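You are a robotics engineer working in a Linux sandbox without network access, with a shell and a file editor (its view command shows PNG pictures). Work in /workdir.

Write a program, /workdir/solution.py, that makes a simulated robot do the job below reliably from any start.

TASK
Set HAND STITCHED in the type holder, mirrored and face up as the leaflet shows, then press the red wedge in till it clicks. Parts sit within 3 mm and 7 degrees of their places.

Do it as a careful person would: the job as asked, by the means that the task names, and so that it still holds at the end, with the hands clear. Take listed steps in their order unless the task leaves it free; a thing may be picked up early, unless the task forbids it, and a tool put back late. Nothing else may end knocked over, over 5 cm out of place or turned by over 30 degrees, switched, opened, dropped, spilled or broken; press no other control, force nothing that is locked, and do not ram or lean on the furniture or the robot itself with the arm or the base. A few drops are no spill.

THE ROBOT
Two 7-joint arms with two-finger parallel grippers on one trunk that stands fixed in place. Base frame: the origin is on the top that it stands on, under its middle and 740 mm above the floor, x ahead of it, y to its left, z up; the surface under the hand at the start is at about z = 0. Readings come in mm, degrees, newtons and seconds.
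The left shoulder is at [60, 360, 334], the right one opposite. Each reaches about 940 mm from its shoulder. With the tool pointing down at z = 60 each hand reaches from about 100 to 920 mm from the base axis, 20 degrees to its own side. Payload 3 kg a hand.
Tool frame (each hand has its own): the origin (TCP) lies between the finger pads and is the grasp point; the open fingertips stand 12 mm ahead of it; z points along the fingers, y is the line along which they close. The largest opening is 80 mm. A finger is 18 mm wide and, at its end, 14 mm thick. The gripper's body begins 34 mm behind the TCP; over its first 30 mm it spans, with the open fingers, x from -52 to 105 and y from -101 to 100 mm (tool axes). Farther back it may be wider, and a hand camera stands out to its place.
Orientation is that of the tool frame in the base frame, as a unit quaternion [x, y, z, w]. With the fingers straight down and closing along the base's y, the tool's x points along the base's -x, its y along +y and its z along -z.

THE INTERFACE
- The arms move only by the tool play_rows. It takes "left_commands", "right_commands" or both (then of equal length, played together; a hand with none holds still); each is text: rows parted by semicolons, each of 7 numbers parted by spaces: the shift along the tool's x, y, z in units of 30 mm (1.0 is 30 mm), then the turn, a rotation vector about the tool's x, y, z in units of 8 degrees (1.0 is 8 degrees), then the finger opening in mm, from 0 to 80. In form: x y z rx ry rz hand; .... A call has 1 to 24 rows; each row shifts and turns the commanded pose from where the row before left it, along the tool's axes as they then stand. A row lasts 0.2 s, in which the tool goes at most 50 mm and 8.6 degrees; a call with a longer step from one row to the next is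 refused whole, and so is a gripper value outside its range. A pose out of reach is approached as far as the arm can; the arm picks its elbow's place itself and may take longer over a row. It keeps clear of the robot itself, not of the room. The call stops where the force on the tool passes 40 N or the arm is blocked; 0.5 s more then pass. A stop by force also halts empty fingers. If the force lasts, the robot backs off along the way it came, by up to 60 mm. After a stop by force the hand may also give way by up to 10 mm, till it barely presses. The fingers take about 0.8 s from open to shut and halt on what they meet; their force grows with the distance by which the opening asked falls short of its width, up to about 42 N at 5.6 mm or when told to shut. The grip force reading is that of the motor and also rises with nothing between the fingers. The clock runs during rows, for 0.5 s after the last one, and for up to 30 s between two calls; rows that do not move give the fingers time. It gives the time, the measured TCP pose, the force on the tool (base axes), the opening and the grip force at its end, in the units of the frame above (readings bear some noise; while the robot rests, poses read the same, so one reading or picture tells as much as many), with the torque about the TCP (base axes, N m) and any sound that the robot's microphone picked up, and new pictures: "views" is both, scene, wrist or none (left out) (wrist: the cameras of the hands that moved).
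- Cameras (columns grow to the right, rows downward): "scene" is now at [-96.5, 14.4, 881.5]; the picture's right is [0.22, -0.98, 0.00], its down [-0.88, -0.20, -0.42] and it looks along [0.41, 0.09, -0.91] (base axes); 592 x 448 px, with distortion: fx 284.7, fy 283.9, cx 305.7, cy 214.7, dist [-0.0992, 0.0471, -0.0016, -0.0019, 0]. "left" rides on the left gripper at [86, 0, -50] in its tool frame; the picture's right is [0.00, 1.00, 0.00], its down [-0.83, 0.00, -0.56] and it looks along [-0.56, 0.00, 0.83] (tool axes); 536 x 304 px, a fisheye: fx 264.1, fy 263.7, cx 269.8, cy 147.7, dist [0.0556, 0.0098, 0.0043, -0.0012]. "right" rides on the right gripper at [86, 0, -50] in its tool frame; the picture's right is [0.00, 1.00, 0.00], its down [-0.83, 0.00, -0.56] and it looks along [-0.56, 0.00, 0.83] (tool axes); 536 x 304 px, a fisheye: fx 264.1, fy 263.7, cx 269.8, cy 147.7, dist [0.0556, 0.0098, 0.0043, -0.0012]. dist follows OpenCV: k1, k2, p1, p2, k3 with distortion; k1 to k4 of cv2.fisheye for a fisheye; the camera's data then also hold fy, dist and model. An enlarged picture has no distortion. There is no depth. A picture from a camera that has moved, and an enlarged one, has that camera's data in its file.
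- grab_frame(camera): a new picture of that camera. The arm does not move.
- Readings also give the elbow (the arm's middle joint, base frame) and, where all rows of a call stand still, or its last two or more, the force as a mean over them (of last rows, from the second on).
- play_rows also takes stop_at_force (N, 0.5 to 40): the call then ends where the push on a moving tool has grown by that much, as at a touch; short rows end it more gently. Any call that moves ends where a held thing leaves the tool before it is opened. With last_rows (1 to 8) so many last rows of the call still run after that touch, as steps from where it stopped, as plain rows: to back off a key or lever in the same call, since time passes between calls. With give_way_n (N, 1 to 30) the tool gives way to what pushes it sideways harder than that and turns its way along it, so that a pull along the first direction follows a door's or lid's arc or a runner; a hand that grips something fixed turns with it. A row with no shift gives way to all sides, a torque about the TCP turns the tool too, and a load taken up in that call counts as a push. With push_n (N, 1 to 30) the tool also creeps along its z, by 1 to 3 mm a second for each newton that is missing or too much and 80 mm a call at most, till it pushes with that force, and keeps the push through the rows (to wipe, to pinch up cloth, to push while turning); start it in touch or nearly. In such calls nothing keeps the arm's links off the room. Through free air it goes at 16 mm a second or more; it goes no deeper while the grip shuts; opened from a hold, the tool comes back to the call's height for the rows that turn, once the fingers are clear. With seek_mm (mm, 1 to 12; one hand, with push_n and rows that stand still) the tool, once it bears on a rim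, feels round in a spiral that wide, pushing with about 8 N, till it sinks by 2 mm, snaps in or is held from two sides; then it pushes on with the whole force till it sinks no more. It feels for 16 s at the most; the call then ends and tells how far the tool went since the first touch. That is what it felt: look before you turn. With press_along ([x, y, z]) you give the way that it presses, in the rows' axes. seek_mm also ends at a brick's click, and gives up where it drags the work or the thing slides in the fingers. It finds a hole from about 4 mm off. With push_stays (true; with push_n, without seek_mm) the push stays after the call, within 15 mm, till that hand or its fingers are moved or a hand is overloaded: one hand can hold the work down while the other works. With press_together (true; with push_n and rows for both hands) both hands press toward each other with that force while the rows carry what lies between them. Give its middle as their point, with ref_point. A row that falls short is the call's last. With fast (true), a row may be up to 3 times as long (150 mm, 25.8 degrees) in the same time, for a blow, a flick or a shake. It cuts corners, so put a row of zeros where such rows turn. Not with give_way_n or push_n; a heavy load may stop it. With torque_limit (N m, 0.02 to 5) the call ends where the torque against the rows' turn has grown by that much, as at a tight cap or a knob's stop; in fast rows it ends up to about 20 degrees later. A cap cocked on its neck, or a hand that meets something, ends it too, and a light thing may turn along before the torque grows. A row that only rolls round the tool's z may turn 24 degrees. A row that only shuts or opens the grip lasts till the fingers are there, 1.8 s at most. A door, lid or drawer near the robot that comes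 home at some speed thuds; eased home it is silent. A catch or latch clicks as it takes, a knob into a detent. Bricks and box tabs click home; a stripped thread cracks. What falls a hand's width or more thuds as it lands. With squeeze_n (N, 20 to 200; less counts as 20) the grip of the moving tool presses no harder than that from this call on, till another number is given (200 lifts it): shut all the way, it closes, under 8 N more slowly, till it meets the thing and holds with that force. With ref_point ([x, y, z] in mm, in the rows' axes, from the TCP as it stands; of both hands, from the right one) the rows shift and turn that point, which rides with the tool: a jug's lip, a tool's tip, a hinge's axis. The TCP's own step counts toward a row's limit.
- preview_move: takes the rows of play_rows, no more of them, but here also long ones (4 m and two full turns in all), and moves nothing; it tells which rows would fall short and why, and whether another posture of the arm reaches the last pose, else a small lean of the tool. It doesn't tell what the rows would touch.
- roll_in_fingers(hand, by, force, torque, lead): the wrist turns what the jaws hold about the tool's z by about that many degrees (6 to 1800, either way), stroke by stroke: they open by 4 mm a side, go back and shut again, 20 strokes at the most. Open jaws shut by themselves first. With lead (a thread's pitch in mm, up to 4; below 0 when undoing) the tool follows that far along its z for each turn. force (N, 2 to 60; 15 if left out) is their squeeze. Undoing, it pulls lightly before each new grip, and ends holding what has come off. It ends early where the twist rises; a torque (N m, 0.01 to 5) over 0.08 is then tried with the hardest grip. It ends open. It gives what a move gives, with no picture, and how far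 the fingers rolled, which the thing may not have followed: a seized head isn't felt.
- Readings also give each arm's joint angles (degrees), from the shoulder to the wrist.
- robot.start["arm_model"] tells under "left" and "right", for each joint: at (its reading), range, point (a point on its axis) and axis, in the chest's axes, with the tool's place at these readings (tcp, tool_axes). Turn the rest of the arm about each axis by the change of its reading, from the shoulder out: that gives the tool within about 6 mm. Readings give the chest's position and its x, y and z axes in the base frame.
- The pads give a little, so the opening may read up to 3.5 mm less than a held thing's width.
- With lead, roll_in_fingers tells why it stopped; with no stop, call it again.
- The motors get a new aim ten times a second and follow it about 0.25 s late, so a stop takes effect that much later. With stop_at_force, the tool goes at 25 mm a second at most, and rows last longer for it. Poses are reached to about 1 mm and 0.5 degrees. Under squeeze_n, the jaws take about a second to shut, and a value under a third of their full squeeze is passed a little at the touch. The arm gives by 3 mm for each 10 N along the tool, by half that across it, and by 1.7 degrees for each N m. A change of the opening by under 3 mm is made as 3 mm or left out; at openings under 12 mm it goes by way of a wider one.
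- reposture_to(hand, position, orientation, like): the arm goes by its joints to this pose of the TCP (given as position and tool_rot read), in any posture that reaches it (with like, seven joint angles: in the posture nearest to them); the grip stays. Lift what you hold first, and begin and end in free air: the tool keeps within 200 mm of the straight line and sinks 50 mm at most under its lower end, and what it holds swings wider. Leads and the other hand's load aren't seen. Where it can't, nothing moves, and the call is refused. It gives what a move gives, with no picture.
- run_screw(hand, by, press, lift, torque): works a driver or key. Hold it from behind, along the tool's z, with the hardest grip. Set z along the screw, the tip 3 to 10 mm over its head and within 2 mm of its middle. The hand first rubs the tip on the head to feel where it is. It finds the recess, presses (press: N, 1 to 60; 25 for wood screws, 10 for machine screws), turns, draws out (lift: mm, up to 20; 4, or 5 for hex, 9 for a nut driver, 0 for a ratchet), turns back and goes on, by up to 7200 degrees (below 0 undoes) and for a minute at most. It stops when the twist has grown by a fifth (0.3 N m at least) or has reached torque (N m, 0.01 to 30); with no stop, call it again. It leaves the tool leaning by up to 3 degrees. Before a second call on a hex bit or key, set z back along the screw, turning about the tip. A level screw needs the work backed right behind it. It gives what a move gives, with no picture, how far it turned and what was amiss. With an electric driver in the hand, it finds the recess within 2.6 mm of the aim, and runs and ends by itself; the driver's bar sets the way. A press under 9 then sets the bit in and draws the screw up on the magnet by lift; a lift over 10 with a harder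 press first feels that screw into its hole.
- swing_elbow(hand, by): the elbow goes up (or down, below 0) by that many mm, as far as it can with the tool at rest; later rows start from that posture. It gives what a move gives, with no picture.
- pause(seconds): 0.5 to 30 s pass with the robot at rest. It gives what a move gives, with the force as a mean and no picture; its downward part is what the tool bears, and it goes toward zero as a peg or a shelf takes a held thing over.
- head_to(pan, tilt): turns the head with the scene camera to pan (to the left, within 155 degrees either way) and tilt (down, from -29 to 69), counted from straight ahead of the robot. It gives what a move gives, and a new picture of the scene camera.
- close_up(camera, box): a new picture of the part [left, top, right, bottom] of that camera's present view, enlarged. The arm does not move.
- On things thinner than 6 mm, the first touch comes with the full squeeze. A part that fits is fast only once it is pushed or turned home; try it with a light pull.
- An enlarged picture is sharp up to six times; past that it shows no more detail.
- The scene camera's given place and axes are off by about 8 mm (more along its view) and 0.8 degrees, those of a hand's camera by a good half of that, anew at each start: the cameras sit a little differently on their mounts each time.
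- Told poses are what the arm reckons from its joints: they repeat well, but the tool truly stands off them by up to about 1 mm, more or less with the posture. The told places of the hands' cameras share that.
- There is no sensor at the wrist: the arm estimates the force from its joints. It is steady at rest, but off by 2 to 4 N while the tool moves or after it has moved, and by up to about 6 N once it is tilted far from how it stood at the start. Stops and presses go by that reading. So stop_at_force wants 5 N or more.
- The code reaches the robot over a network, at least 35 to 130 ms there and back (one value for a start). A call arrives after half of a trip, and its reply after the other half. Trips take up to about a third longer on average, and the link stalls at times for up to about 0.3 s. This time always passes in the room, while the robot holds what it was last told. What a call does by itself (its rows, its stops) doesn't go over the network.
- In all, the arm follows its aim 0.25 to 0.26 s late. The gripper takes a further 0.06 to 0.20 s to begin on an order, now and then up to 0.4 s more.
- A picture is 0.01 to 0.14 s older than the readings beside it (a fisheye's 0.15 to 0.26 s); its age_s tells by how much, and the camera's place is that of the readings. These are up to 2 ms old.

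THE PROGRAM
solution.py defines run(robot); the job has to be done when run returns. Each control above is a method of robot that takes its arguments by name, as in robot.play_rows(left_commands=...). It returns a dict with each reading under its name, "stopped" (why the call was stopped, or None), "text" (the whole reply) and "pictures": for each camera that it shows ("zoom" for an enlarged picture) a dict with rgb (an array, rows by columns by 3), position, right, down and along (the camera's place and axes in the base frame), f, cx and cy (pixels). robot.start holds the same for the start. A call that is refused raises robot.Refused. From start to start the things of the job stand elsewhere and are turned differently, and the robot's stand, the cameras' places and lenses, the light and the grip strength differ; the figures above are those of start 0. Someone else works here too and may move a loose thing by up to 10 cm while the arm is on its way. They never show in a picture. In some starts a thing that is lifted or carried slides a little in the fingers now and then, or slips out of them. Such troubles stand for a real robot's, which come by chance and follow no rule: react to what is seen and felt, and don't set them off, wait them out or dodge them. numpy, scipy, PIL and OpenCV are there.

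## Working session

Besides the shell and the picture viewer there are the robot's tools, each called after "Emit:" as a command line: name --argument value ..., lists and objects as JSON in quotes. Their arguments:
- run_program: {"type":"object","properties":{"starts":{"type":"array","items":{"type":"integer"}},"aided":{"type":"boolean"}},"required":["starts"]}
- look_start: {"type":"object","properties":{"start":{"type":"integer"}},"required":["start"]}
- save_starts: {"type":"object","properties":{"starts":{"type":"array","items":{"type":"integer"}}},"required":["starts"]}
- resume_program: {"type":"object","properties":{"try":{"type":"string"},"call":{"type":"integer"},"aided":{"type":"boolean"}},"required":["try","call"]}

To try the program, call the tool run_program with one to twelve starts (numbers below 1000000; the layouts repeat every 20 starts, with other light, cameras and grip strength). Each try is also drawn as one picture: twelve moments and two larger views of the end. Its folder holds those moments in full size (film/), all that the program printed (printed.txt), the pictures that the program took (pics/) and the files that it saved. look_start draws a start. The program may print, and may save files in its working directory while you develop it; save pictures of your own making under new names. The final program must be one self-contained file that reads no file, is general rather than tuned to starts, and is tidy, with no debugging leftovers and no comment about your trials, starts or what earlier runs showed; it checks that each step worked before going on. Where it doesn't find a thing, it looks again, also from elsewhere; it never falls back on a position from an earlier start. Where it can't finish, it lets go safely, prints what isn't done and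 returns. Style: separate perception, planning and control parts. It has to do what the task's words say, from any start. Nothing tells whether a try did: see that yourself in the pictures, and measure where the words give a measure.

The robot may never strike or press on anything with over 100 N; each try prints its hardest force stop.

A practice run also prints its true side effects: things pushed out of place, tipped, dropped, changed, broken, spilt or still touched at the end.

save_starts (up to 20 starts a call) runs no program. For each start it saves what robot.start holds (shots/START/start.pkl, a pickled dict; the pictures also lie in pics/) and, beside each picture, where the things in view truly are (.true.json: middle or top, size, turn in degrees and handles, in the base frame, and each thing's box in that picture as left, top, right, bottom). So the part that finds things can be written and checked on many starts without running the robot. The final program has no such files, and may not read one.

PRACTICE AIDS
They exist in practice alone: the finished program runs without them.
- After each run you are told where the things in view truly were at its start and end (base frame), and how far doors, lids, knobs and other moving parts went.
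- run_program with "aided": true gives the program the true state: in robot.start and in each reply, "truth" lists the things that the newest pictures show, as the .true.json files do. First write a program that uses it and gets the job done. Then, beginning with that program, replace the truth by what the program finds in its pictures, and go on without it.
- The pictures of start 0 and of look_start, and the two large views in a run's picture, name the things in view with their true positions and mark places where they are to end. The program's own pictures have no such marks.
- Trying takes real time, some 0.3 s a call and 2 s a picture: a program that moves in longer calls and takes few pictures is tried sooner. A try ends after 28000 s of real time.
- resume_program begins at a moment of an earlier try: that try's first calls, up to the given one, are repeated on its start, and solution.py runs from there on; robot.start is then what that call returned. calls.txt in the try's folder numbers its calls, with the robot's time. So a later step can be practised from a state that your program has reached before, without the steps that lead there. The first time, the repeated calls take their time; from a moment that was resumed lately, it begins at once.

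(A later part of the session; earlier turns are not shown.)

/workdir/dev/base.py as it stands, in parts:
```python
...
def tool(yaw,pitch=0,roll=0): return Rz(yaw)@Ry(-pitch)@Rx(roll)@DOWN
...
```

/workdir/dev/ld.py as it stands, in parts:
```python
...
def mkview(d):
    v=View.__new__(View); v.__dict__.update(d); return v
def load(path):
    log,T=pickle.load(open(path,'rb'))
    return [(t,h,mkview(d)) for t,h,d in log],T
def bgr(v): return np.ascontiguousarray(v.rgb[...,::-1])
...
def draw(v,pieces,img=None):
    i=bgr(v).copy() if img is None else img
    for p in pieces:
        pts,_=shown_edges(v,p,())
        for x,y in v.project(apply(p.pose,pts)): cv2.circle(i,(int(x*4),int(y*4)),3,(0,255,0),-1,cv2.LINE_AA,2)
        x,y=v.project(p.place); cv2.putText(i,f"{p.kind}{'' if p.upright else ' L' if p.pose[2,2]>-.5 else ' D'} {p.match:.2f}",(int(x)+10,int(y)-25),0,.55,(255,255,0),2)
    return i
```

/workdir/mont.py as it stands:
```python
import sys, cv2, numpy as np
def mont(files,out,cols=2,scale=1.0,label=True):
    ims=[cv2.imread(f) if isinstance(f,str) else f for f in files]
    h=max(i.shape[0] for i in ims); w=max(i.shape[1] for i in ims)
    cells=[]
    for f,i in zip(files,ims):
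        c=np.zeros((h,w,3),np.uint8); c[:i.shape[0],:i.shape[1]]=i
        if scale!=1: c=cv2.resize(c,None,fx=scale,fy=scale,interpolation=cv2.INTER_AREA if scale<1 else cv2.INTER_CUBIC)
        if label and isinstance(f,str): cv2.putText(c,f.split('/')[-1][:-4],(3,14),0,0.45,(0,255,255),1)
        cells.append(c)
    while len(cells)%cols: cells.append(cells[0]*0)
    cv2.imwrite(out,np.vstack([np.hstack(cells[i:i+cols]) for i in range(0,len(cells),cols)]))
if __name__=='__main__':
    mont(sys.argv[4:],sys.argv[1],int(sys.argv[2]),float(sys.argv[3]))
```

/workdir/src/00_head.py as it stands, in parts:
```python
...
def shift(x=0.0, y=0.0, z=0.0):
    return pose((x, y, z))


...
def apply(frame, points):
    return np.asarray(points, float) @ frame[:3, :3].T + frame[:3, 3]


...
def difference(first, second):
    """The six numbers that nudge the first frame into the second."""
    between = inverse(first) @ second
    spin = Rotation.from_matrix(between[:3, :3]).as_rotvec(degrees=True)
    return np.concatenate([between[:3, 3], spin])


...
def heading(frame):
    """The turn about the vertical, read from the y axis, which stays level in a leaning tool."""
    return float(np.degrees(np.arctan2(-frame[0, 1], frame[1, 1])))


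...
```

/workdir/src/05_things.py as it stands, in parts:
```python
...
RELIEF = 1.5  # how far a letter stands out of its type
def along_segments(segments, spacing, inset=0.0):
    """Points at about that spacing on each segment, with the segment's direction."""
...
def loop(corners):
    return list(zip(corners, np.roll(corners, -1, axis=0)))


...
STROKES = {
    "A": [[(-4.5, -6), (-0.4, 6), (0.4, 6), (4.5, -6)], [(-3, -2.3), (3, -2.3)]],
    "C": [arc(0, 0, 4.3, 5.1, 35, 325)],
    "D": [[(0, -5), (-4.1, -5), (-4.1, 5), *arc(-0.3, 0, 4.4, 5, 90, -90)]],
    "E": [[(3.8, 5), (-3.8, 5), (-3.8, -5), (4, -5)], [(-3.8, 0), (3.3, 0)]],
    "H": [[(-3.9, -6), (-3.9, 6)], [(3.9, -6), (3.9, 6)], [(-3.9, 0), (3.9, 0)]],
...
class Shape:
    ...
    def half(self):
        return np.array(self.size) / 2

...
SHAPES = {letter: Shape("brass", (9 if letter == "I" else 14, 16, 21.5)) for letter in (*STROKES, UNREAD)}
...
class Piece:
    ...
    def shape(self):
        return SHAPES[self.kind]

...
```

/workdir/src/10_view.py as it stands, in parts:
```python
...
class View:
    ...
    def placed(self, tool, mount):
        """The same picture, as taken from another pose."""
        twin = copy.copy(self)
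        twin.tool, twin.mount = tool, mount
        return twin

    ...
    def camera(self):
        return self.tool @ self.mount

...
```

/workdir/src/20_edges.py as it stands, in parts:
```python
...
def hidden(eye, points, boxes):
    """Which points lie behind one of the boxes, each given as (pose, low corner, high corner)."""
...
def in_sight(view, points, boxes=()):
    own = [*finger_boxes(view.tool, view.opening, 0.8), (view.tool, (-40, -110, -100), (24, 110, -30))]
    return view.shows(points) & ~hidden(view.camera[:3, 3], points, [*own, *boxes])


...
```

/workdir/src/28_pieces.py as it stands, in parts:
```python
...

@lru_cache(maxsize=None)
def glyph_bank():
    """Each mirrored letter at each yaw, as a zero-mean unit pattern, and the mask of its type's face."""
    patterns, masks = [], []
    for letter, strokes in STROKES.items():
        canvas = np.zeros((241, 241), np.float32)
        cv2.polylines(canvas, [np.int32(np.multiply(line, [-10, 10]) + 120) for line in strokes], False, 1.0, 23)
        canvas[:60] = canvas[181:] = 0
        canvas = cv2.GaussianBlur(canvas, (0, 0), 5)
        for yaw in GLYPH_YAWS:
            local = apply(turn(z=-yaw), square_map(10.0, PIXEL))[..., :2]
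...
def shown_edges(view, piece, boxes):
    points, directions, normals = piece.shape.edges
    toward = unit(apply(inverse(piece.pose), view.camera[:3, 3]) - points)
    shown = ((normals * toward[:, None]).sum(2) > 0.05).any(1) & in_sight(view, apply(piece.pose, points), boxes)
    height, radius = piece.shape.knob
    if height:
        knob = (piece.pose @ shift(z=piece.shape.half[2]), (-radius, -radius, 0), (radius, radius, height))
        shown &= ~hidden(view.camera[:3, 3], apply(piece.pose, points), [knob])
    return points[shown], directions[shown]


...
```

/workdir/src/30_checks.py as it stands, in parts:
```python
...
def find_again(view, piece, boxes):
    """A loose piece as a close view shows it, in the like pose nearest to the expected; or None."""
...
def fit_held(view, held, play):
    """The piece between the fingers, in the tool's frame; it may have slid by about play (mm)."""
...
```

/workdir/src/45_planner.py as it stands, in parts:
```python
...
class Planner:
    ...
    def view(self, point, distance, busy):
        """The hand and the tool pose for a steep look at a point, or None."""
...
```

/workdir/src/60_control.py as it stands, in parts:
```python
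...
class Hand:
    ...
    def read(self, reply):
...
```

```bash
cd /workdir && cut -c1-230 runs/016_start14/out.txt | head -120
```

```text
   2.1 #1     move left [[390.  360.1 540. ] h-0.0 l-0.0] 3  err [ 0.6  0.   0.4  0.1 -0.1 -0. ] F [ 1.2 -1.  -1.6] gap 80.0 q [ -3 -39   2 124   1  95  -2]  
   4.5 #2     move right [[ 390.  -359.9  540. ] h-0.0 l-0.0] 3  err [ 0.4  0.6  0.4 -0.  -0.1 -0.2] F [ 0.2  0.  -2.1] gap 80.0 q [  2 -39  -1 124  -1  95   1]  
   6.5 #3     move left [[292.9 288.1 313.2] h-0.0 l25.0] 1  err [ 0.6 -0.1  0.1 -0.2  0.2 -0. ] F [ 0.4  1.9 -1.1] gap 80.0 q [  2 -39  10 154  10  89   6]  
   6.5 #5    fit_mount (v0, v1)  => [[ 85.6   7.  -53.5] h89.7 l0.2] (0.2s)
   9.5 #6     move left [[390.  360.1 540. ] h-0.0 l-0.0] 3  err [ 0.   0.4  0.  -0.   0.1 -0.1] F [-0.4 -0.5 -0.6] gap 80.0 q [ -4 -39   2 124   1  95  -2]  
  11.5 #7     move right [[ 292.9 -287.9  313.2] h-0.0 l25.0] 1  err [ 0.5  0.3 -0.1 -0.2  0.1  0.3] F [-1.3 -1.1  1.1] gap 80.0 q [  6 -39   6 155   8  89   8]  
  11.5 #9    fit_mount (v2, v3)  => [[ 89.9  -4.3 -55.9] h89.9 l-0.3] (0.2s)
  14.5 #10     move right [[ 390.  -359.9  540. ] h-0.0 l-0.0] 3  err [-0.2 -0.5 -0.3  0.1  0.   0.3] F [ 0.  -0.7  1.1] gap 80.0 q [  1 -39  -1 124  -1  95   1]  
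  15.7 #11     move left [[390.  360.1 540. ] h-0.0 l-0.0] 3  err [-0.2  0.2  0.  -0.   0.1 -0.1] F [-0.3 -0.3 -0.5] gap 80.0 q [ -4 -39   2 124   1  95  -2]  
  17.9 #12     move left [[329.3 500.  313.1] h-0.0 l28.0] 1  err [-0.4  0.  -0.6 -0.1  0.  -0. ] F [-0.4  0.3  1. ] gap 80.0 q [-10 -26 -10 145 -13  88 -15]  
  19.6 #14     move left [[309.3 295.  313.1] h-0.0 l28.0] 1  err [ 0.1  0.  -0.  -0.1  0.  -0. ] F [0.7 2.3 0.3] gap 80.0 q [  3 -33   7 151   7  90   6]  
  21.8 #16     move left [[303.6  97.1 311.4] h-40.0 l20.0] 1  err [ 0.5 -0.9  0.4 -0.3 -0.1  0.4] F [ 1.2  1.8 -1.2] gap 80.0 q [ 21 -21  24 140   9  80  -2]  
  24.8 #18     move left [[390.  360.1 540. ] h-0.0 l-0.0] 3  err [ 0.5  0.6 -0.4  0.1 -0.3 -0.2] F [-1.7 -0.1  0.5] gap 80.0 q [  0 -39   0 124   0  95   0]  
  26.0 #19     move right [[ 390.  -359.9  540. ] h-0.0 l-0.0] 3  err [-0.3 -0.3 -0.1  0.1  0.  -0.1] F [-0.1 -1.9  0.3] gap 80.0 q [  2 -39  -1 124  -1  95   1]  
  28.1 #20     move right [[ 309.3 -185.   313.1] h-0.0 l28.0] 1  err [ 1.   1.  -0.3 -0.1  0.  -0. ] F [-1.   0.6  0.1] gap 80.0 q [ 10 -27  15 146  17  87  18]  
  30.1 #22     move right [[303.6  12.9 311.4] h40.0 l20.0] 1  err [-0.   2.1 -1.  -0.2  0.2 -0.3] F [-0.7 -1.2 -0.6] gap 80.0 q [ 23  -5  31 124   8  80  11]  
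  31.1 #23     move right [[303.6  12.9 311.4] h40.0 l20.0] 1  err [ 0.2 -1.   0.3  0.1 -0.1 -0.1] F [-0.2  0.1 -0.2] gap 80.0 q [ 23  -6  31 125   7  80  11]  
  31.1 #24    spot_holder (v4, v5, v6, v7, v8)  => [[300.  43.   0.] h-42.0 l0.0] (0.6s)
  31.1 #24    spot_trays (v4, v5, v6, v7, v8)  => ([[312. 307.   0.] h82.5 l0.0], [[ 294. -203.    0.] h-0.0 l0.0]) (0.8s)
  35.1 #25     move right [[307.1  69.6 212.9] h75.0 l30.0] 3  err [ 0.  -0.8 -0.3  0.2 -0.1  0.5] F [-0.7 -0.4 -2.1] gap 80.0 q [ 30  20  35 112 -16  82  -2]  
  35.1 #27    fit_holder (v9, v10) [[300.  43.   0.] h-42.0 l0.0] => ([[299.9  44.6   0. ] h-43.8 l0.0], 0.73) (0.2s)
  35.1 #27    find_set v9 0 nominal -101.5 => <_ [-102.2    0.    26. ] h-0.0 z[ 0.  0. 10.] m0.55> (0.0s)
  35.1 #27    find_set v9 1 nominal -89.0 => None (0.1s)
  42.0 #29     move right [[285.6 291.8 193. ] h-150.0 l30.0] 5  err [ 0.8  1.   0.5  0.2  0.2 -0.1] F [-0.8 -0.8 -1.6] gap 80.0 q [ 42  32  34 107 -65  39 -91]  
  42.0 #30    find_pieces v11  => (<D [355.7 254.4  15.8] h-94.3 z[ 0.  0. 10.] m0.89>, <A [306.4 261.6  15.8] h-92.8 z[ 0.  0. 10.] m0.89>, <D [271.6 367.3  15.8] h-97.0 z[ 0.  0. 10.] m0.85>, <P [313.5 311.1  15.8] h-102.9 z[ 0.
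  51.3 #32     move right [[ 320.4 -187.8  193. ] h30.0 l30.0] 5  err [ 0.2 -0.3  0.4  0.  -0.1  0.4] F [-1.6 -1.6 -1. ] gap 80.0 q [ -6 -12  39 150   8  70  -4]  
  51.3 #33    find_pieces v12  => (<C [ 348.3 -224.3   15.8] h33.4 z[ 0.  0. 10.] m0.81>, <T [ 295.3 -154.6   15.8] h-95.0 z[ 0.  0. 10.] m0.86>, <I [ 345.1 -154.5   15.8] h84.4 z[ 0.  0. 10.] m0.88>, <L [ 295.  -204.4   15.8] h-8
  51.3 #33 PLAN 1 Carry(0.32 right <D [355.7 254.4  15.8] h-94.3 z[ 0.  0. 10.] m0.89> [[355.5 251.7  28. ] h85.7 l-0.0] -> [[237.6 104.4  39. ] h136.2 l-0.0] True) (0.1s)
  57.8 #34     move right [[355.5 251.7  76. ] h85.7 l-0.0] 5  err [-0.  -0.4 -1.   0.2 -0.   0.2] F [-1.4 -0.4 -1.1] gap 24.7 q [ 32  51  38  94 -39  50   1]  
  57.8 #35    find_again v13 <D [355.7 254.4  15.8] h-94.3 z[ 0.  0. 10.] m0.89> => <D [357.4 254.8  15.8] h-94.6 z[ 0.  0. 10.] m0.91> (0.2s)
  60.8 #36     move right [[357.2 252.1  28. ] h85.4 l-0.0] 2 9.0 err [ 0.3 -0.5 -0.9 -0.   0.  -0.2] F [-0.6  0.3 -0.1] gap 24.7 q [ 33  56  36  92 -43  47   2]  
  62.3 #37     move right  0  err [0. 0. 0. 0. 0. 0.] F [-0.3  0.3 -0.2] gap 15.2 q [ 33  56  36  92 -43  47   2]  
  63.4 #38     move right [[357.2 252.1  60. ] h85.4 l-0.0] 1  err [ 0.5 -0.3 -0.8 -0.   0.  -0.2] F [-1.7 -0.9 -1.4] gap 15.2 q [ 32  53  38  93 -41  49   1]  
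  65.6 #39     move right [[234.2 107.6  76. ] h136.2 l-0.0] 5  err [-0.5  0.  -0.6 -0.  -0.1  0.2] F [-1.3 -0.3 -2. ] gap 15.2 q [ 12  35  53 133 -51  36 -31]  
  65.6 #40    fit_held v14 <D [-3.   0.  13.2] h180.0 z[  0.   0. -10.] m1.00> => <D [-3.9 -0.1 14.6] h180.0 z[-1.5  0.  -9.9] m0.80> (0.0s)
  65.6 #40    fit_holder (v14) [[299.9  44.6   0. ] h-43.8 l0.0] => ([[300.8  44.8   0. ] h-43.6 l0.0], 0.61) (0.0s)
  65.6 #40    find_set v14 0 nominal -101.5 => <_ [-100.8    0.    26. ] h-0.0 z[ 0.  0. 10.] m0.43> (0.0s)
  68.1 #41     move right [[243.3  99.4  41.8] h136.4 l-8.4] 2 12.0 err [-0.9  0.3 -0.6  0.3  0.1  0.1] F [-0.2  0.6 -1.1] gap 15.2 q [ 10  40  48 134 -55  26 -34]  
  69.8 #42     move right [[240.  102.5  41.8] h136.4 l-8.4] 1 9.0 err [-0.3  0.1 -1.2  0.1  0.   0.1] F [-2.3 -1.5 -0.4] gap 15.2 q [ 10  41  49 134 -55  26 -34]  
  71.4 #43     move right  0  err [0. 0. 0. 0. 0. 0.] F [-1.  -0.2  0.2] gap 24.2 q [ 10  41  49 134 -55  26 -34]  
  72.7 #44     move right [[240.  102.5  89.8] h136.4 l-8.4] 1  err [-0.2  0.2 -0.1  0.1  0.   0.1] F [ 0.5 -2.1  0. ] gap 24.2 q [  3  36  58 137 -47  30 -38]  
  72.7 #45    find_set v15 1 nominal -89.0 => <D [-91.    0.   26.8] h-0.0 z[ 0.  0. 10.] m0.82> (0.0s)
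  72.7 #45 PLAN 2 Carry(2.12 left <E [ 345.3 -254.1   15.8] h-90.9 z[ 0.  0. 10.] m0.90> [[ 345.3 -256.8   28. ] h-90.9 l-0.0] -> [[248.5  94.7  39. ] h-43.6 l-0.0] True) (0.1s)
  76.8 #46     move right [[ 390.  -359.9  540. ] h-0.0 l-0.0] 3  err [ 77.2 231.3 159.    0.5   0.1 -67.8] F [-1.  -0.7 -2.1] gap 24.2 q [-85  54 140 145 -32  82   5] stopped in row 16 (right hand): the arm was blocked (forearm o
  81.5 #47     reposture_to None
  86.1 #48     move left [[ 345.3 -256.8   76. ] h-90.9 l-0.0] 5  err [-0.3 -2.3  0.1  0.2 -0.   0. ] F [-0.9  1.  -0.9] gap 25.0 q [ 42  46  27  95 -27  45 -10]  
  87.0 #49     move left [[ 345.3 -256.8   76. ] h-90.9 l-0.0] 1  err [ 0.5  0.4  0.1  0.1 -0.1  0. ] F [-1.3  0.4 -1.4] gap 25.0 q [ 42  46  27  95 -27  45 -10]  
  87.0 #50    find_again v16 <E [ 345.3 -254.1   15.8] h-90.9 z[ 0.  0. 10.] m0.90> => <E [ 345.3 -255.1   15.8] h-90.0 z[ 0.  0. 10.] m0.86> (0.2s)
  90.0 #51     move left [[ 345.3 -257.8   28. ] h-90.0 l-0.0] 2 9.0 err [ 0.5  1.2 -0.3 -0.4 -0.2  0.3] F [ 0.1 -0.1  0.8] gap 25.0 q [ 44  51  24  93 -29  42  -8]  
  91.5 #52     move left  0  err [0. 0. 0. 0. 0. 0.] F [ 0.1 -0.1  0.8] gap 15.2 q [ 44  51  24  93 -29  42  -8]  
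  92.7 #53     move left [[ 345.3 -257.8   60. ] h-90.0 l-0.0] 1  err [ 0.6  1.1  0.3 -0.1  0.2  0.3] F [-1.2  0.4 -0.1] gap 15.2 q [ 43  48  26  94 -27  45  -9]  
  95.2 #54     move left [[256.   87.5  75.2] h-43.6 l-0.0] 5  err [ 0.   0.4  0.5 -0.3 -0.1 -0. ] F [0.  0.8 0. ] gap 15.2 q [ 27   3  25 167 -10  10  18]  
  95.2 #55    fit_held v17 <E [ 2.2  0.  12.4] h0.0 z[  0.  -0. -10.] m1.00> => <E [ 2.9  0.1 12.1] h0.0 z[ -0.1  -0.  -10. ] m0.79> (0.0s)
  95.2 #55    fit_holder (v17) [[300.8  44.8   0. ] h-43.6 l0.0] => ([[298.1  45.5   0. ] h-43.9 l0.0], 0.63) (0.0s)
  95.2 #55    find_set v17 1 nominal -89.0 => <D [-86.    0.   26.8] h-0.0 z[ 0.  0. 10.] m0.94> (0.0s)
  97.6 #56     move left [[250.5  91.1  40. ] h-43.9 l0.6] 2 12.0 err [-0.2  0.4  0.2 -0.  -0.1  0.2] F [-0.6  0.2  0.2] gap 15.2 q [ 37  12  10 165 -28   4  31]  
  99.8 #57     move left [[245.6  95.9  40. ] h-43.9 l0.6] 1 9.0 err [-0.8  0.1 -0.1 -0.  -0.1  0.2] F [0.8 0.3 0.2] gap 15.2 q [ 38  12   9 166 -29   4  31]  
 101.7 #58     move left  0  err [0. 0. 0. 0. 0. 0.] F [0.2 0.2 0.3] gap 24.2 q [ 38  12   9 166 -29   4  31]  
 103.0 #59     move left [[245.6  95.9  88. ] h-43.9 l0.6] 1  err [ 0.1  0.5  0.5 -0.  -0.1  0.2] F [-0.3  0.5 -0.8] gap 24.2 q [ 24  -2  33 169   5  13   7]  
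 103.0 #60    find_set v18 2 nominal -75.0 => <E [-74.5   0.   26.8] h-0.0 z[ 0.  0. 10.] m0.94> (0.0s)
 103.0 #60 PLAN 3 Carry(0.64 right <H [370.1 353.   15.8] h-92.4 z[ 0.  0. 10.] m0.84> [[369.9 350.3  28. ] h87.6 l-0.0] -> [[256.1  85.9  39. ] h136.1 l-0.0] True) (0.1s)
 106.8 #61     move left [[390.  360.1 540. ] h-0.0 l-0.0] 3  err [ 0.3  0.  -0.5  0.   0.1  0.1] F [-1.8 -0.2 -2.2] gap 24.2 q [  1 -39  -1 124   0  95   0]  
 111.6 #62     move right [[369.9 350.3  76. ] h87.6 l-0.0] 5  err [ 0.5  2.6 -0.7 -0.2  0.   0.1] F [ 0.6 -1.2 -0.8] gap 24.2 q [ 51  64  27  60 -28  62 -10]  
 112.6 #63     move right [[369.9 350.3  76. ] h87.6 l-0.0] 1  err [-0.   0.1  0.7 -0.2  0.   0.1] F [-0.3 -1.  -0.7] gap 24.2 q [ 51  65  27  59 -28  62 -10]  
 112.6 #64    find_again v19 <H [370.1 353.   15.8] h-92.4 z[ 0.  0. 10.] m0.84> => <H [371.1 353.5  15.8] h-92.7 z[ 0.  0. 10.] m0.86> (0.2s)
 115.5 #65     move right [[371.  350.8  28. ] h87.3 l-0.0] 2 9.0 err [ 0.2 -0.2 -0.1 -0.2  0.  -0.3] F [-0.2 -1.  -1.2] gap 24.2 q [ 52  70  26  56 -28  59 -11]  
 117.0 #66     move right  0  err [0. 0. 0. 0. 0. 0.] F [-0.3 -0.8 -1. ] gap 15.2 q [ 52  70  26  56 -28  59 -11]  
 118.1 #67     move right [[371.  350.8  60. ] h87.3 l-0.0] 1  err [ 0.4 -0.3 -0.3 -0.2  0.  -0.3] F [ 0.  -0.2 -1.5] gap 15.2 q [ 51  67  26  58 -28  61 -11]  
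 120.5 #68     move right [[252.7  89.2  75. ] h136.1 l-0.0] 5  err [1.1 0.5 0.3 0.3 0.1 0.2] F [ 0.8  1.2 -1.4] gap 15.2 q [ 20  26  42 137 -40  28 -41]  
 120.5 #69    fit_held v20 <H [-2.9  0.  12.2] h180.0 z[  0.   0. -10.] m1.00> => <H [-1.8 -0.2 12.2] h180.0 z[-1.5  0.  -9.9] m0.71> (0.0s)
 120.5 #69    fit_holder (v20) [[298.1  45.5   0. ] h-43.9 l0.0] => ([[296.4  48.    0. ] h-43.7 l0.0], 0.61) (0.0s)
 120.5 #69    find_set v20 2 nominal -75.0 => None (0.0s)
 120.5 #69 TROUBLE the holder is not where it was
 121.6 #70     move right [[252.8  88.9  75. ] h136.1 l0.0] 1  err [0.6 0.4 0.4 0.2 0.1 0.1] F [ 0.6  1.1 -1.3] gap 15.2 q [ 20  26  42 137 -40  28 -41]  
 124.4 #71     move right [[370.7 349.9  59.5] h87.3 l-8.9] 5  err [-0.3  0.6 -0.2 -0.1  0.1 -0.1] F [-0.9 -1.   0.4] gap 15.2 q [ 47  62  28  71 -29  45  -9]  
 126.4 #72     move right [[370.7 349.9  27. ] h87.3 l-8.9] 2 6.0 err [-1.  -0.3 -1.1 -0.1 -0.  -0.1] F [-2.  -1.9  3.1] gap 15.2 q [ 48  66  27  69 -29  44  -9]  
 128.0 #73     move right  0  err [0. 0. 0. 0. 0. 0.] F [-2.1  0.  -0.2] gap 24.2 q [ 48  66  26  69 -29  44  -9]  
 129.4 #74     move right [[370.7 349.9  75. ] h87.3 l-8.9] 1  err [-0.4  0.   1.1 -0.1 -0.  -0.1] F [-1.4 -0.6 -0.6] gap 24.2 q [ 46  60  28  72 -28  46  -9]  
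 135.7 #76     move right [[ 390.  -359.9  540. ] h-0.0 l-0.0] 3  err [-1.2  0.6 -0.9 -0.  -0.2 -0.3] F [-1.9 -1.5 -0.3] gap 24.2 q [ -1 -39   1 124   0  95  -1]  
 136.8 #77     move left [[390.  360.1 540. ] h-0.0 l-0.0] 3  err [-0.5 -0.4 -0.1  0.   0.   0.1] F [-1.5  1.1 -1.6] gap 80.0 q [  1 -39  -1 124   0  95   0]  
 139.0 #78     move left [[329.3 500.  313.1] h-0.0 l28.0] 1  err [-0.1  0.1  0.6  0.2 -0.2  0.1] F [ 0.8  2.1 -1. ] gap 80.0 q [ -6 -26 -14 145 -14  88 -13]  
 140.8 #80     move left [[309.3 295.  313.1] h-0.0 l28.0] 1  err [-1.3 -0.4  0.4  0.1 -0.2 -0.1] F [ 0.   4.3 -0.7] gap 80.0 q [  7 -33   4 151   6  89   8]  
 142.9 #82     move left [[303.6  97.1 311.4] h-40.0 l20.0] 1  err [-0.7 -0.1  0.9  0.1  0.1 -0.1] F [0.1 2.3 1.1] gap 80.0 q [ 24 -20  20 140   8  80   0]  
 145.9 #84     move left [[390.  360.1 540. ] h-0.0 l-0.0] 3  err [ 0.3  0.2 -0.4 -0.3  0.  -0.2] F [-0.4 -0.5 -1.1] gap 80.0 q [  4 -39  -2 124  -2  95   2]  
 147.0 #85     move right [[ 390.  -359.9  540. ] h-0.0 l-0.0] 3  err [-0.2 -0.1  0.1 -0.1  0.3  0.2] F [ 0.1  0.2 -1. ] gap 80.0 q [ -1 -39   1 124   1  95   0]  
 149.2 #86     move right [[ 309.3 -185.   313.1] h-0.0 l28.0] 1  err [-1.1 -0.1  0.7  0.1 -0.2  0.1] F [-1.9 -1.5  1. ] gap 80.0 q [  8 -27  18 146  18  87  17]  
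 151.2 #88     move right [[303.6  12.9 311.4] h40.0 l20.0] 1  err [ 0.2 -0.3  0.4  0.4  0.1  0. ] F [-0.1 -0.5 -0.5] gap 80.0 q [ 20  -6  34 124   7  80  11]  
 151.2 #89    spot_holder (v21, v22, v23, v24, v25)  => [[300.  43.   0.] h-45.0 l0.0] (0.6s)
 151.2 #89    spot_trays (v21, v22, v23, v24, v25)  => ([[312. 307.   0.] h82.5 l0.0], [[ 294. -203.    0.] h-0.0 l0.0]) (0.9s)
 155.3 #90     move right [[307.1  69.6 212.9] h75.0 l30.0] 3  err [ 0.   0.3  0.7  0.1  0.  -0.2] F [-1.  -0.7 -0.5] gap 80.0 q [ 28  20  37 112 -16  82  -2]  
 155.3 #92    fit_holder (v26, v27) [[300.  43.   0.] h-45.0 l0.0] => ([[300.1  44.3   0. ] h-43.8 l0.0], 0.73) (0.2s)
 155.3 #92    find_set v26 0 nominal -101.5 => <_ [-97.8   0.   26. ] h-0.0 z[ 0.  0. 10.] m0.54> (0.0s)
 155.3 #92    find_set v26 1 nominal -89.0 => <D [-92.    0.   26.8] h-0.0 z[ 0.  0. 10.] m0.96> (0.0s)
 155.3 #92    find_set v26 2 nominal -75.0 => <E [-78.    0.   26.8] h-0.0 z[ 0.  0. 10.] m0.97> (0.0s)
 155.3 #92    find_set v26 3 nominal -61.0 => None (0.0s)
 162.0 #94     move right [[285.6 291.8 193. ] h-150.0 l30.0] 5  err [-0.3  0.1  0.6 -0.1 -0.  -0.1] F [-0.4 -0.9 -0.9] gap 80.0 q [ 40  33  37 106 -67  41 -91]  
 162.0 #95    find_pieces v28  => (<H [371.7 357.4  15.8] h88.0 z[ 0.  0. 10.] m0.89>, <A [307.3 261.7  15.8] h-92.2 z[ 0.  0. 10.] m0.90>, <P [314.5 311.3  15.8] h-102.3 z[ 0.  0. 10.] m0.90>, <N [258.1 269.1  15.8] h84.5 z[ 0.  
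 171.2 #97     move right [[ 320.4 -187.8  193. ] h30.0 l30.0] 5  err [-0.7 -0.3  1.  -0.2 -0.   0.2] F [-2.4 -0.3 -0.4] gap 80.0 q [-12 -13  46 150  10  70  -6]  
 171.2 #98    find_pieces v29  => (<C [ 348.  -224.1   15.8] h31.4 z[ 0.  0. 10.] m0.86>, <I [ 344.9 -154.4   15.8] h84.0 z[ 0.  0. 10.] m0.86>, <T [ 295.  -154.6   15.8] h-94.9 z[ 0.  0. 10.] m0.92>, <L [ 294.8 -204.3   15.8] h-8
 171.2 #98 PLAN 3 Carry(0.74 right <H [371.7 357.4  15.8] h88.0 z[ 0.  0. 10.] m0.89> [[371.6 354.7  28. ] h88.0 l-0.0] -> [[258.   84.7  39. ] h136.2 l-0.0] True) (0.2s)
 178.1 #99     move right [[371.6 354.7  76. ] h88.0 l-0.0] 5  err [ 0.1  0.7  1.  -0.  -0.2 -0. ] F [-1.2 -1.1 -0.6] gap 24.4 q [ 46  69  38  56 -39  65  -8]  
 178.1 #100    find_again v30 <H [371.7 357.4  15.8] h88.0 z[ 0.  0. 10.] m0.89> => <H [372.2 357.6  15.8] h87.4 z[ 0.  0. 10.] m0.90> (0.2s)
 181.1 #101     move right [[372.1 354.9  28. ] h87.4 l-0.0] 2 9.0 err [ 0.2  0.6  0.8 -0.  -0.2 -0.2] F [-1.1 -0.1 -0.3] gap 24.4 q [ 48  74  36  53 -40  62  -8]  
 182.8 #102     move right  0  err [0. 0. 0. 0. 0. 0.] F [-1.  -0.3  0. ] gap 15.3 q [ 48  74  36  53 -40  62  -8]  
 183.9 #103     move right [[372.1 354.9  60. ] h87.4 l-0.0] 1  err [ 0.1  0.7  1.2 -0.  -0.2 -0.2] F [ 0.  -1.3 -2. ] gap 15.3 q [ 46  72  39  55 -41  65  -7]  
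 186.3 #104     move right [[254.5  88.   74.2] h136.2 l-0.0] 5  err [-0.1 -0.1  0.  -0.1  0.   0.2] F [ 0.  -0.3 -0.9] gap 15.3 q [  6  35  55 135 -54  36 -32]  
 186.3 #105    fit_held v31 <H [-2.8  0.  11.5] h-180.0 z[ -0.  -0. -10.] m1.00> => <H [-1.1 -0.1 11. ] h-180.0 z[-1.6 -0.  -9.9] m0.72> (0.0s)
 186.3 #105    fit_holder (v31) [[300.1  44.3   0. ] h-43.8 l0.0] => ([[297.9  46.5   0. ] h-43.7 l0.0], 0.63) (0.0s)
 186.3 #105    find_set v31 2 nominal -75.0 => None (0.0s)
 186.3 #105 TROUBLE the holder is not where it was
 187.4 #106     move right [[254.5  88.1  75. ] h136.2 l0.0] 1  err [0.3 0.5 0.2 0.1 0.1 0.1] F [-0.6 -0.8 -1.2] gap 15.3 q [  6  35  55 135 -54  36 -32]  
 192.0 #107     move right [[372.4 360.4  58.4] h-92.6 l-9.0] 5  err [ 0.4 -0.9  0.5 -0.1  3.7 -0.1] F [-1.3  0.4 -1.1] gap 15.3 q [  54   87   56   27  -58   84 -191]  
 192.7 #108     move right [[372.4 360.4  58.4] h-92.6 l-9.0] 1  err [ 0.4 -0.7  0.8 -0.1  3.7 -0.1] F [-1.6  0.6 -1.2] gap 15.3 q [  54   87   56   27  -58   84 -191]  
 193.5 #109     move right [[372.4 360.4  58.4] h-92.6 l-9.0] 1  err [ 0.4 -0.8  0.8 -0.1  3.7 -0.1] F [-1.3  0.5 -1.2] gap 15.3 q [  54   87   56   27  -58   84 -191]  
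 193.5 #109 TROUBLE the right arm falls short
 196.9 #111     move right [[ 390.  -359.9  540. ] h-0.0 l-0.0] 3  err [ 16.6 682.  303.2   0.3   0.  106.8] F [ 0.  -0.2 -0.2] gap 15.3 q [  61   43    6   68   -4   69 -186]  
 198.0 #112     move left [[390.  360.1 540. ] h-0.0 l-0.0] 3  err [-0.3  0.   0.2  0.3 -0.1  0.2] F [-1.   0.7  0.4] gap 80.0 q [  4 -39  -3 124  -1  95   2]  
 198.8 #113     move left [[329.3 500.  313.1] h-0.0 l28.0] 1  err [  52.5 -139.8 -228.8    0.2  -28.1    0.2] F [-1.   0.7  0.4] gap 80.0 q [  4 -39  -3 124  -1  95   2]  
 199.5 #114     move left [[329.3 500.  313.1] h-0.0 l28.0] 1  err [  52.5 -139.9 -228.8    0.2  -28.1    0.2] F [-1.   0.7  0.5] gap 80.0 q [  4 -39  -3 124  -1  95   2]  
 200.3 #115     move left [[329.3 500.  313.1] h-0.0 l28.0] 1  err [  52.5 -139.8 -228.8    0.2  -28.1    0.2] F [-1.   0.7  0.4] gap 80.0 q [  4 -39  -3 124  -1  95   2]  
```

```bash
cd /workdir && cat >> dev/ld.py <<'E'
def runlog(path):
    L,V=pickle.load(open(glob.glob(f'/workdir/runs/{path}*/log.pkl')[0],'rb'))
    vs=[]
    for d in V:
        d=dict(d); d['rgb']=cv2.imdecode(d['rgb'],-1); vs.append(mkview(d))
    def thaw(x):
        if isinstance(x,tuple) and x and isinstance(x[0],str):
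            if x[0]=='V': return vs[x[1]].placed(x[2],x[3])
            if x[0]=='P': return Piece(*x[1:])
            if x[0]=='T': return tuple(thaw(y) for y in x[1])
        if isinstance(x,list): return [thaw(y) for y in x]
        return x
    return [(n,thaw(a),thaw(r)) for n,a,r in L],vs
def sheet(imgs,cols,out='/workdir/v.png',scale=1):
    h=max(i.shape[0] for i in imgs); w=max(i.shape[1] for i in imgs); rows=-(-len(imgs)//cols)
    S=np.zeros((rows*h,cols*w,3),np.uint8)
    for k,i in enumerate(imgs): S[k//cols*h:k//cols*h+i.shape[0],k%cols*w:k%cols*w+i.shape[1]]=i
    cv2.imwrite(out,cv2.resize(S,None,fx=scale,fy=scale,interpolation=cv2.INTER_AREA) if scale!=1 else S)
def label(i,t): cv2.putText(i,str(t),(5,20),0,.6,(0,0,255),2); return i
E
cat > /tmp/a.py <<'E'
exec(open('/workdir/dev/ld.py').read())
L,V=runlog('016')
ims=[]
for n,a,r in L:
    if n=='fit_held':
        v=a[0].placed(np.eye(4),a[0].mount)
        print(v.n,difference(a[1].pose,r.pose))
        ims.append(label(bgr(v),v.n)); ims.append(draw(v,[a[1]])); ims.append(draw(v,[r]))
sheet(ims[:9],3)
E
python /tmp/a.py
```

```text
14 [-0.93  0.13 -1.36 -0.   -8.36  0.  ]
17 [-0.68  0.13  0.38  0.   -0.85  0.  ]
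20 [ 1.13  0.23  0.05 -0.   -8.89 -0.  ]
31 [ 1.77  0.06  0.5   0.   -8.85 -0.  ]
```

View /workdir/v.png

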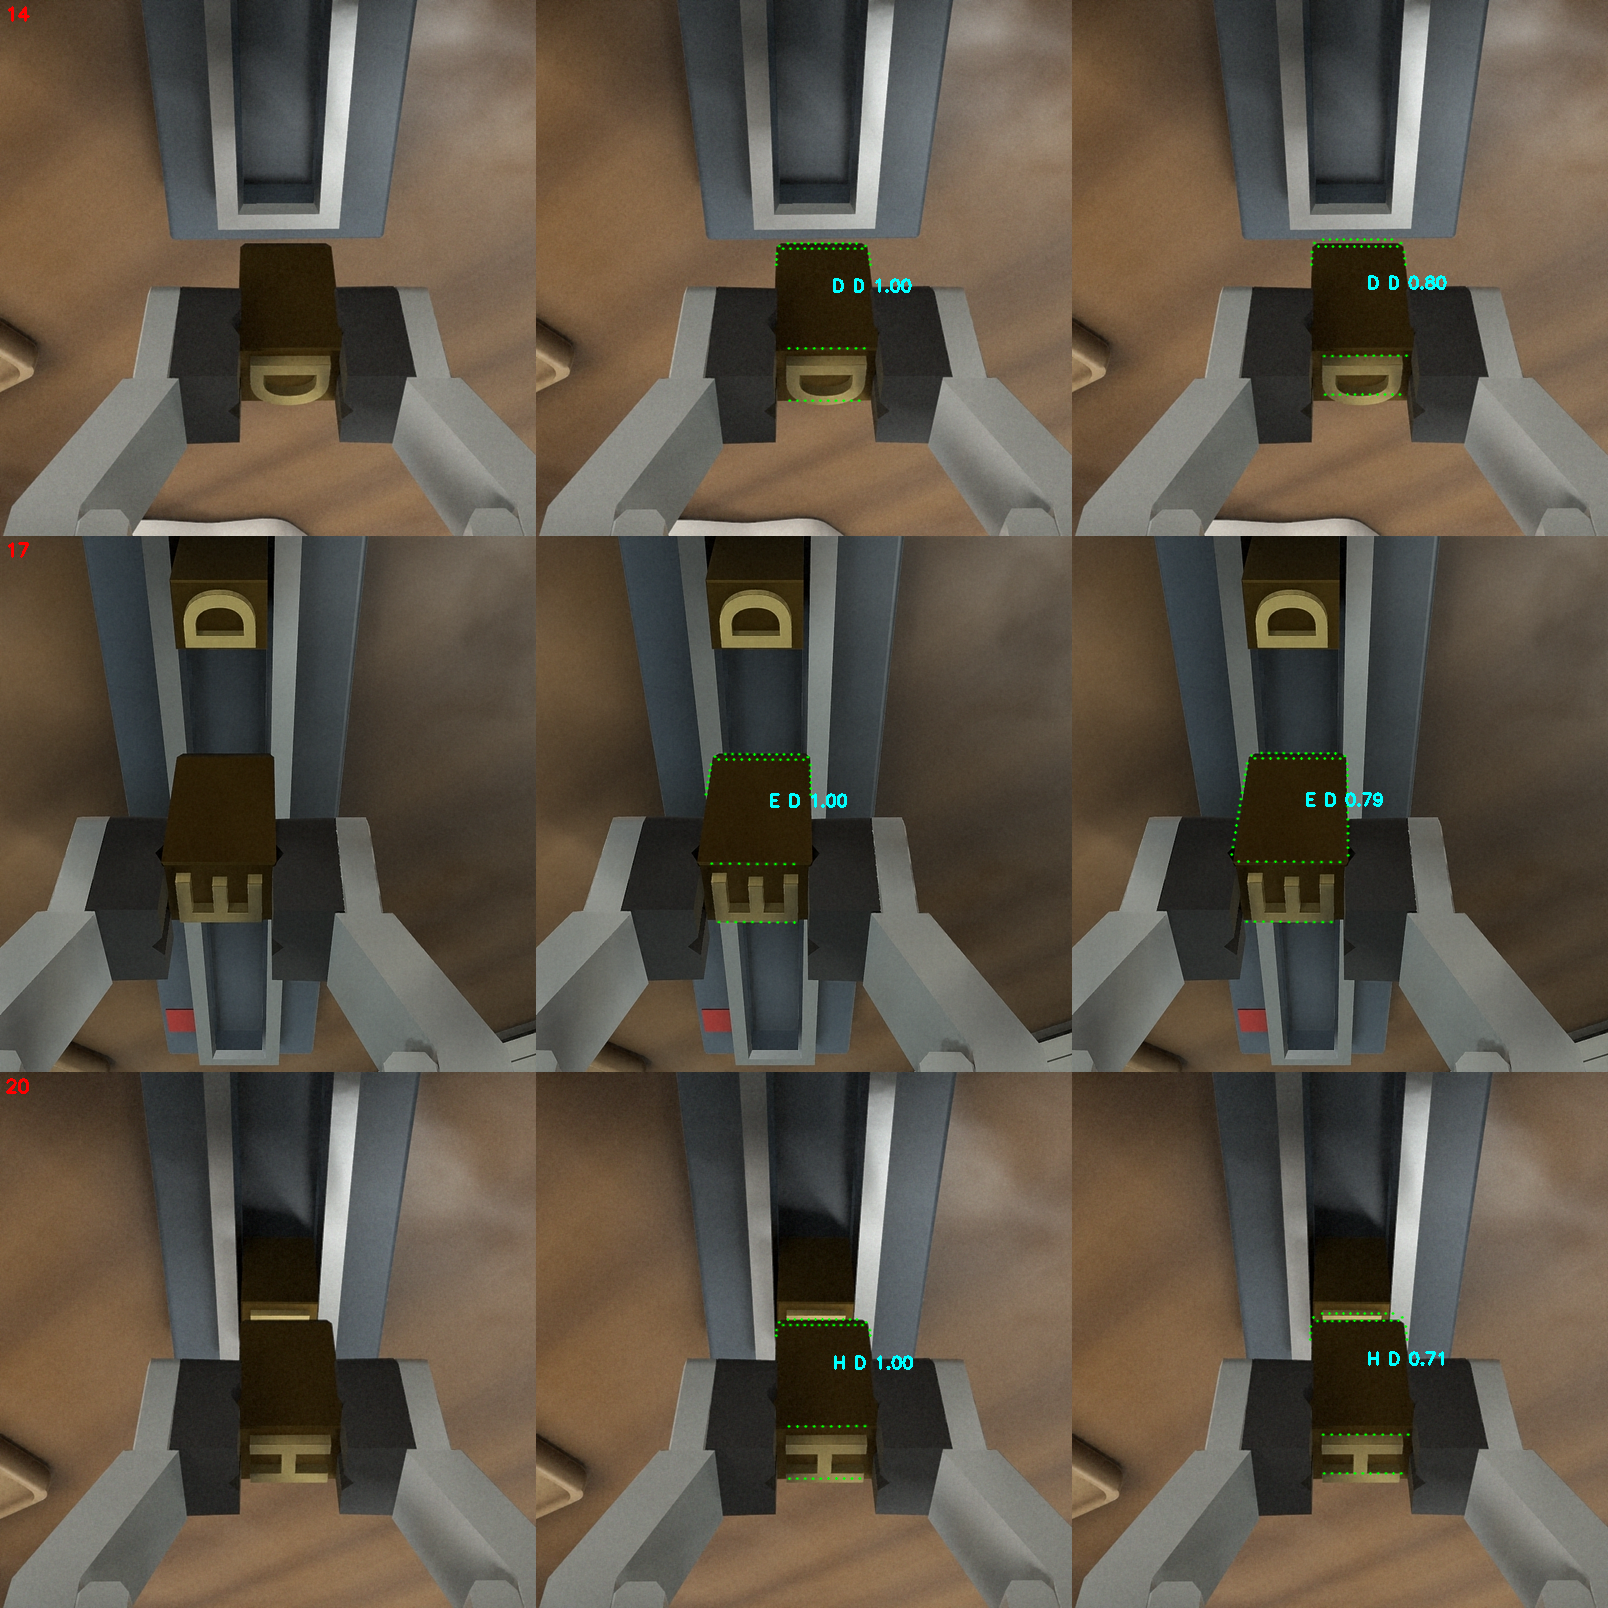

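```bash
cd /workdir && cat > /tmp/a.py <<'E'
exec(open('/workdir/dev/ld.py').read())
L,V=runlog('016')
import json
print(json.dumps(V[14].truth)[:2500])
print(V[14].tool[:3,3])
E
python /tmp/a.py; tail -30 runs/016_start14/printed.txt | cut -c1-200
```

```text
[{"name": "type holder", "centre": [300.0, 44.0, 13.0], "size": [255.0, 56.0, 25.0], "yaw": -44.0, "tilt": 0, "foot_top_z": [0.0, 25.0]}, {"name": "spacer block", "centre": [295.0, -255.0, 15.0], "size": [11.0, 16.0, 20.0], "yaw": -87.0, "tilt": 0, "foot_top_z": [5.0, 25.0]}, {"name": "letter d type", "centre": [272.0, 367.0, 17.0], "size": [14.0, 16.0, 23.0], "yaw": -97.0, "tilt": 0, "foot_top_z": [5.0, 28.0]}, {"name": "letter e type", "centre": [345.0, -255.0, 17.0], "size": [14.0, 16.0, 23.0], "yaw": -90.0, "tilt": 0, "foot_top_z": [5.0, 28.0]}, {"name": "letter h type", "centre": [263.0, -251.0, 17.0], "size": [14.0, 16.0, 23.0], "yaw": 5.0, "tilt": 0, "foot_top_z": [5.0, 28.0]}, {"name": "letter c type", "centre": [348.0, -225.0, 17.0], "size": [14.0, 16.0, 23.0], "yaw": 32.0, "tilt": 0, "foot_top_z": [5.0, 28.0]}, {"name": "letter t type", "centre": [295.0, -155.0, 17.0], "size": [14.0, 16.0, 23.0], "yaw": -95.0, "tilt": 0, "foot_top_z": [5.0, 28.0]}, {"name": "letter i type", "centre": [345.0, -155.0, 17.0], "size": [9.0, 16.0, 23.0], "yaw": -96.0, "tilt": 0, "foot_top_z": [5.0, 28.0]}, {"name": "letter t type", "centre": [265.0, 318.0, 17.0], "size": [14.0, 16.0, 23.0], "yaw": -99.0, "tilt": 0, "foot_top_z": [5.0, 28.0]}, {"name": "letter s type", "centre": [245.0, -155.0, 17.0], "size": [14.0, 16.0, 23.0], "yaw": -88.0, "tilt": 0, "foot_top_z": [5.0, 28.0]}, {"name": "spacer block", "centre": [322.0, 360.0, 15.0], "size": [11.0, 16.0, 20.0], "yaw": -93.0, "tilt": 0, "foot_top_z": [5.0, 25.0]}, {"name": "letter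 d type", "centre": [232.0, 109.0, 65.0], "size": [14.0, 16.0, 23.0], "yaw": -44.0, "tilt": 0, "foot_top_z": [53.0, 76.0]}, {"name": "letter n type", "centre": [258.0, 268.0, 17.0], "size": [14.0, 16.0, 23.0], "yaw": 84.0, "tilt": 0, "foot_top_z": [5.0, 28.0]}, {"name": "letter a type", "centre": [307.0, 261.0, 17.0], "size": [14.0, 16.0, 23.0], "yaw": -93.0, "tilt": 0, "foot_top_z": [5.0, 28.0]}, {"name": "letter h type", "centre": [371.0, 352.0, 17.0], "size": [14.0, 16.0, 23.0], "yaw": -93.0, "tilt": 0, "foot_top_z": [5.0, 28.0]}, {"name": "spacer block", "centre": [364.0, 303.0, 15.0], "size": [11.0, 16.0, 20.0], "yaw": -10.0, "tilt": 0, "foot_top_z": [5.0, 25.0]}]
[233.8 108.   76.6]
Not done: the left arm falls short.
```

```bash
cd /workdir
python - <<'E'
import re
p='src/28_pieces.py'; s=open(p).read()
s=s.replace('''@lru_cache(maxsize=None)
def glyph_bank():
    """Each mirrored letter at each yaw, as a zero-mean unit pattern, and the mask of its type's face."""
    patterns, masks = [], []
    for letter, strokes in STROKES.items():
        canvas = np.zeros((241, 241), np.float32)
        cv2.polylines(canvas, [np.int32(np.multiply(line, [-10, 10]) + 120) for line in strokes], False, 1.0, 23)
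        canvas[:60] = canvas[181:] = 0
        canvas = cv2.GaussianBlur(canvas, (0, 0), 5)
''','''def glyph(letter):
    """The mirrored letter on its type's face, at 10 pixels per mm round pixel (120, 120)."""
    canvas = np.zeros((241, 241), np.float32)
    cv2.polylines(canvas, [np.int32(np.multiply(line, [-10, 10]) + 120) for line in STROKES[letter]], False, 1.0, 23)
    canvas[:60] = canvas[181:] = 0
    return canvas


@lru_cache(maxsize=None)
def glyph_edges(letter):
    """Points and directions on the outline of the raised letter, in its type's frame."""
    outlines, _ = cv2.findContours(np.uint8(glyph(letter)), cv2.RETR_LIST, cv2.CHAIN_APPROX_NONE)
    top = SHAPES[letter].half[2] + RELIEF
    rings = [np.c_[(outline[::14, 0] - 120) / 10, np.full(len(outline[::14]), top)] for outline in outlines]
    return along_segments([pair for ring in rings for pair in loop(ring)], 2.0)


@lru_cache(maxsize=None)
def glyph_bank():
    """Each mirrored letter at each yaw, as a zero-mean unit pattern, and the mask of its type's face."""
    patterns, masks = [], []
    for letter in STROKES:
        canvas = cv2.GaussianBlur(glyph(letter), (0, 0), 5)
''')
s=s.replace('''    if height:
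        knob = (piece.pose @ shift(z=piece.shape.half[2]), (-radius, -radius, 0), (radius, radius, height))
        shown &= ~hidden(view.camera[:3, 3], apply(piece.pose, points), [knob])
    return points[shown], directions[shown]
''','''    if piece.kind in STROKES:
        height, radius = RELIEF, 6.0
    if height:
        raised = (piece.pose @ shift(z=piece.shape.half[2]), (-radius, -radius, 0), (radius, radius, height))
        shown &= ~hidden(view.camera[:3, 3], apply(piece.pose, points), [raised])
    if piece.kind in STROKES and toward[0, 2] > 0.15:
        letter, strokes = glyph_edges(piece.kind)
        points, directions = np.vstack([points, letter]), np.vstack([directions, strokes])
        shown = np.concatenate([shown, in_sight(view, apply(piece.pose, letter), boxes)])
    return points[shown], directions[shown]
''')
open(p,'w').write(s)
E
cat > /tmp/a.py <<'E'
exec(open('/workdir/dev/ld.py').read())
L,V=runlog('016')
ims=[]
for n,a,r in L:
    if n=='fit_held':
        v=a[0].placed(np.eye(4),a[0].mount)
        r=fit_held(*a)
        print(v.n,difference(a[1].pose,r.pose),r.match)
        crop=lambda i: cv2.resize(i[180:460,160:400],None,fx=2,fy=2,interpolation=cv2.INTER_CUBIC)
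        ims.append(crop(draw(v,[a[1]]))); ims.append(crop(draw(v,[r])))
    if n=='find_again':
        r2=find_again(*a); t=min(a[0].truth,key=lambda t:np.linalg.norm(np.array(t['centre'])-r.place))
        print(r.place,heading(r.pose),r.match,r2.place,heading(r2.pose),r2.match,t['centre'],t['yaw'])
sheet(ims,4)
E
python /tmp/a.py
```

```text
[357.4  254.82  15.75] -94.63877589494268 0.9075053119893053 [357.41 255.03  15.75] -94.65306166144231 0.8340222033114635 [357.0, 253.0, 17.0] -95.0
14 [1.08 0.12 0.86 0.   0.39 0.  ] 0.817031761159129
[ 345.35 -255.13   15.75] -89.99527596209136 0.8630867895984031 [ 345.34 -255.23   15.75] -90.0055571224088 0.846877774448556 [345.0, -255.0, 17.0] -90.0
17 [ 0.15  0.15 -0.4   0.   -0.02  0.  ] 0.7997561563931347
[371.1  353.54  15.75] -92.70217075568138 0.8557831780077071 [371.11 353.79  15.75] -92.78544958672303 0.8207317042843998 [371.0, 352.0, 17.0] -93.0
20 [0.61 0.2  0.58 0.   0.4  0.  ] 0.8076643894584956
[372.2  357.65  15.75] 87.38525184764515 0.8995996761650747 [372.22 357.99  15.75] 87.26772714227683 0.8203658515584912 [372.0, 357.0, 17.0] -93.0
31 [ 0.4   0.18  0.45  0.   -0.09 -0.  ] 0.7963625762208065
```

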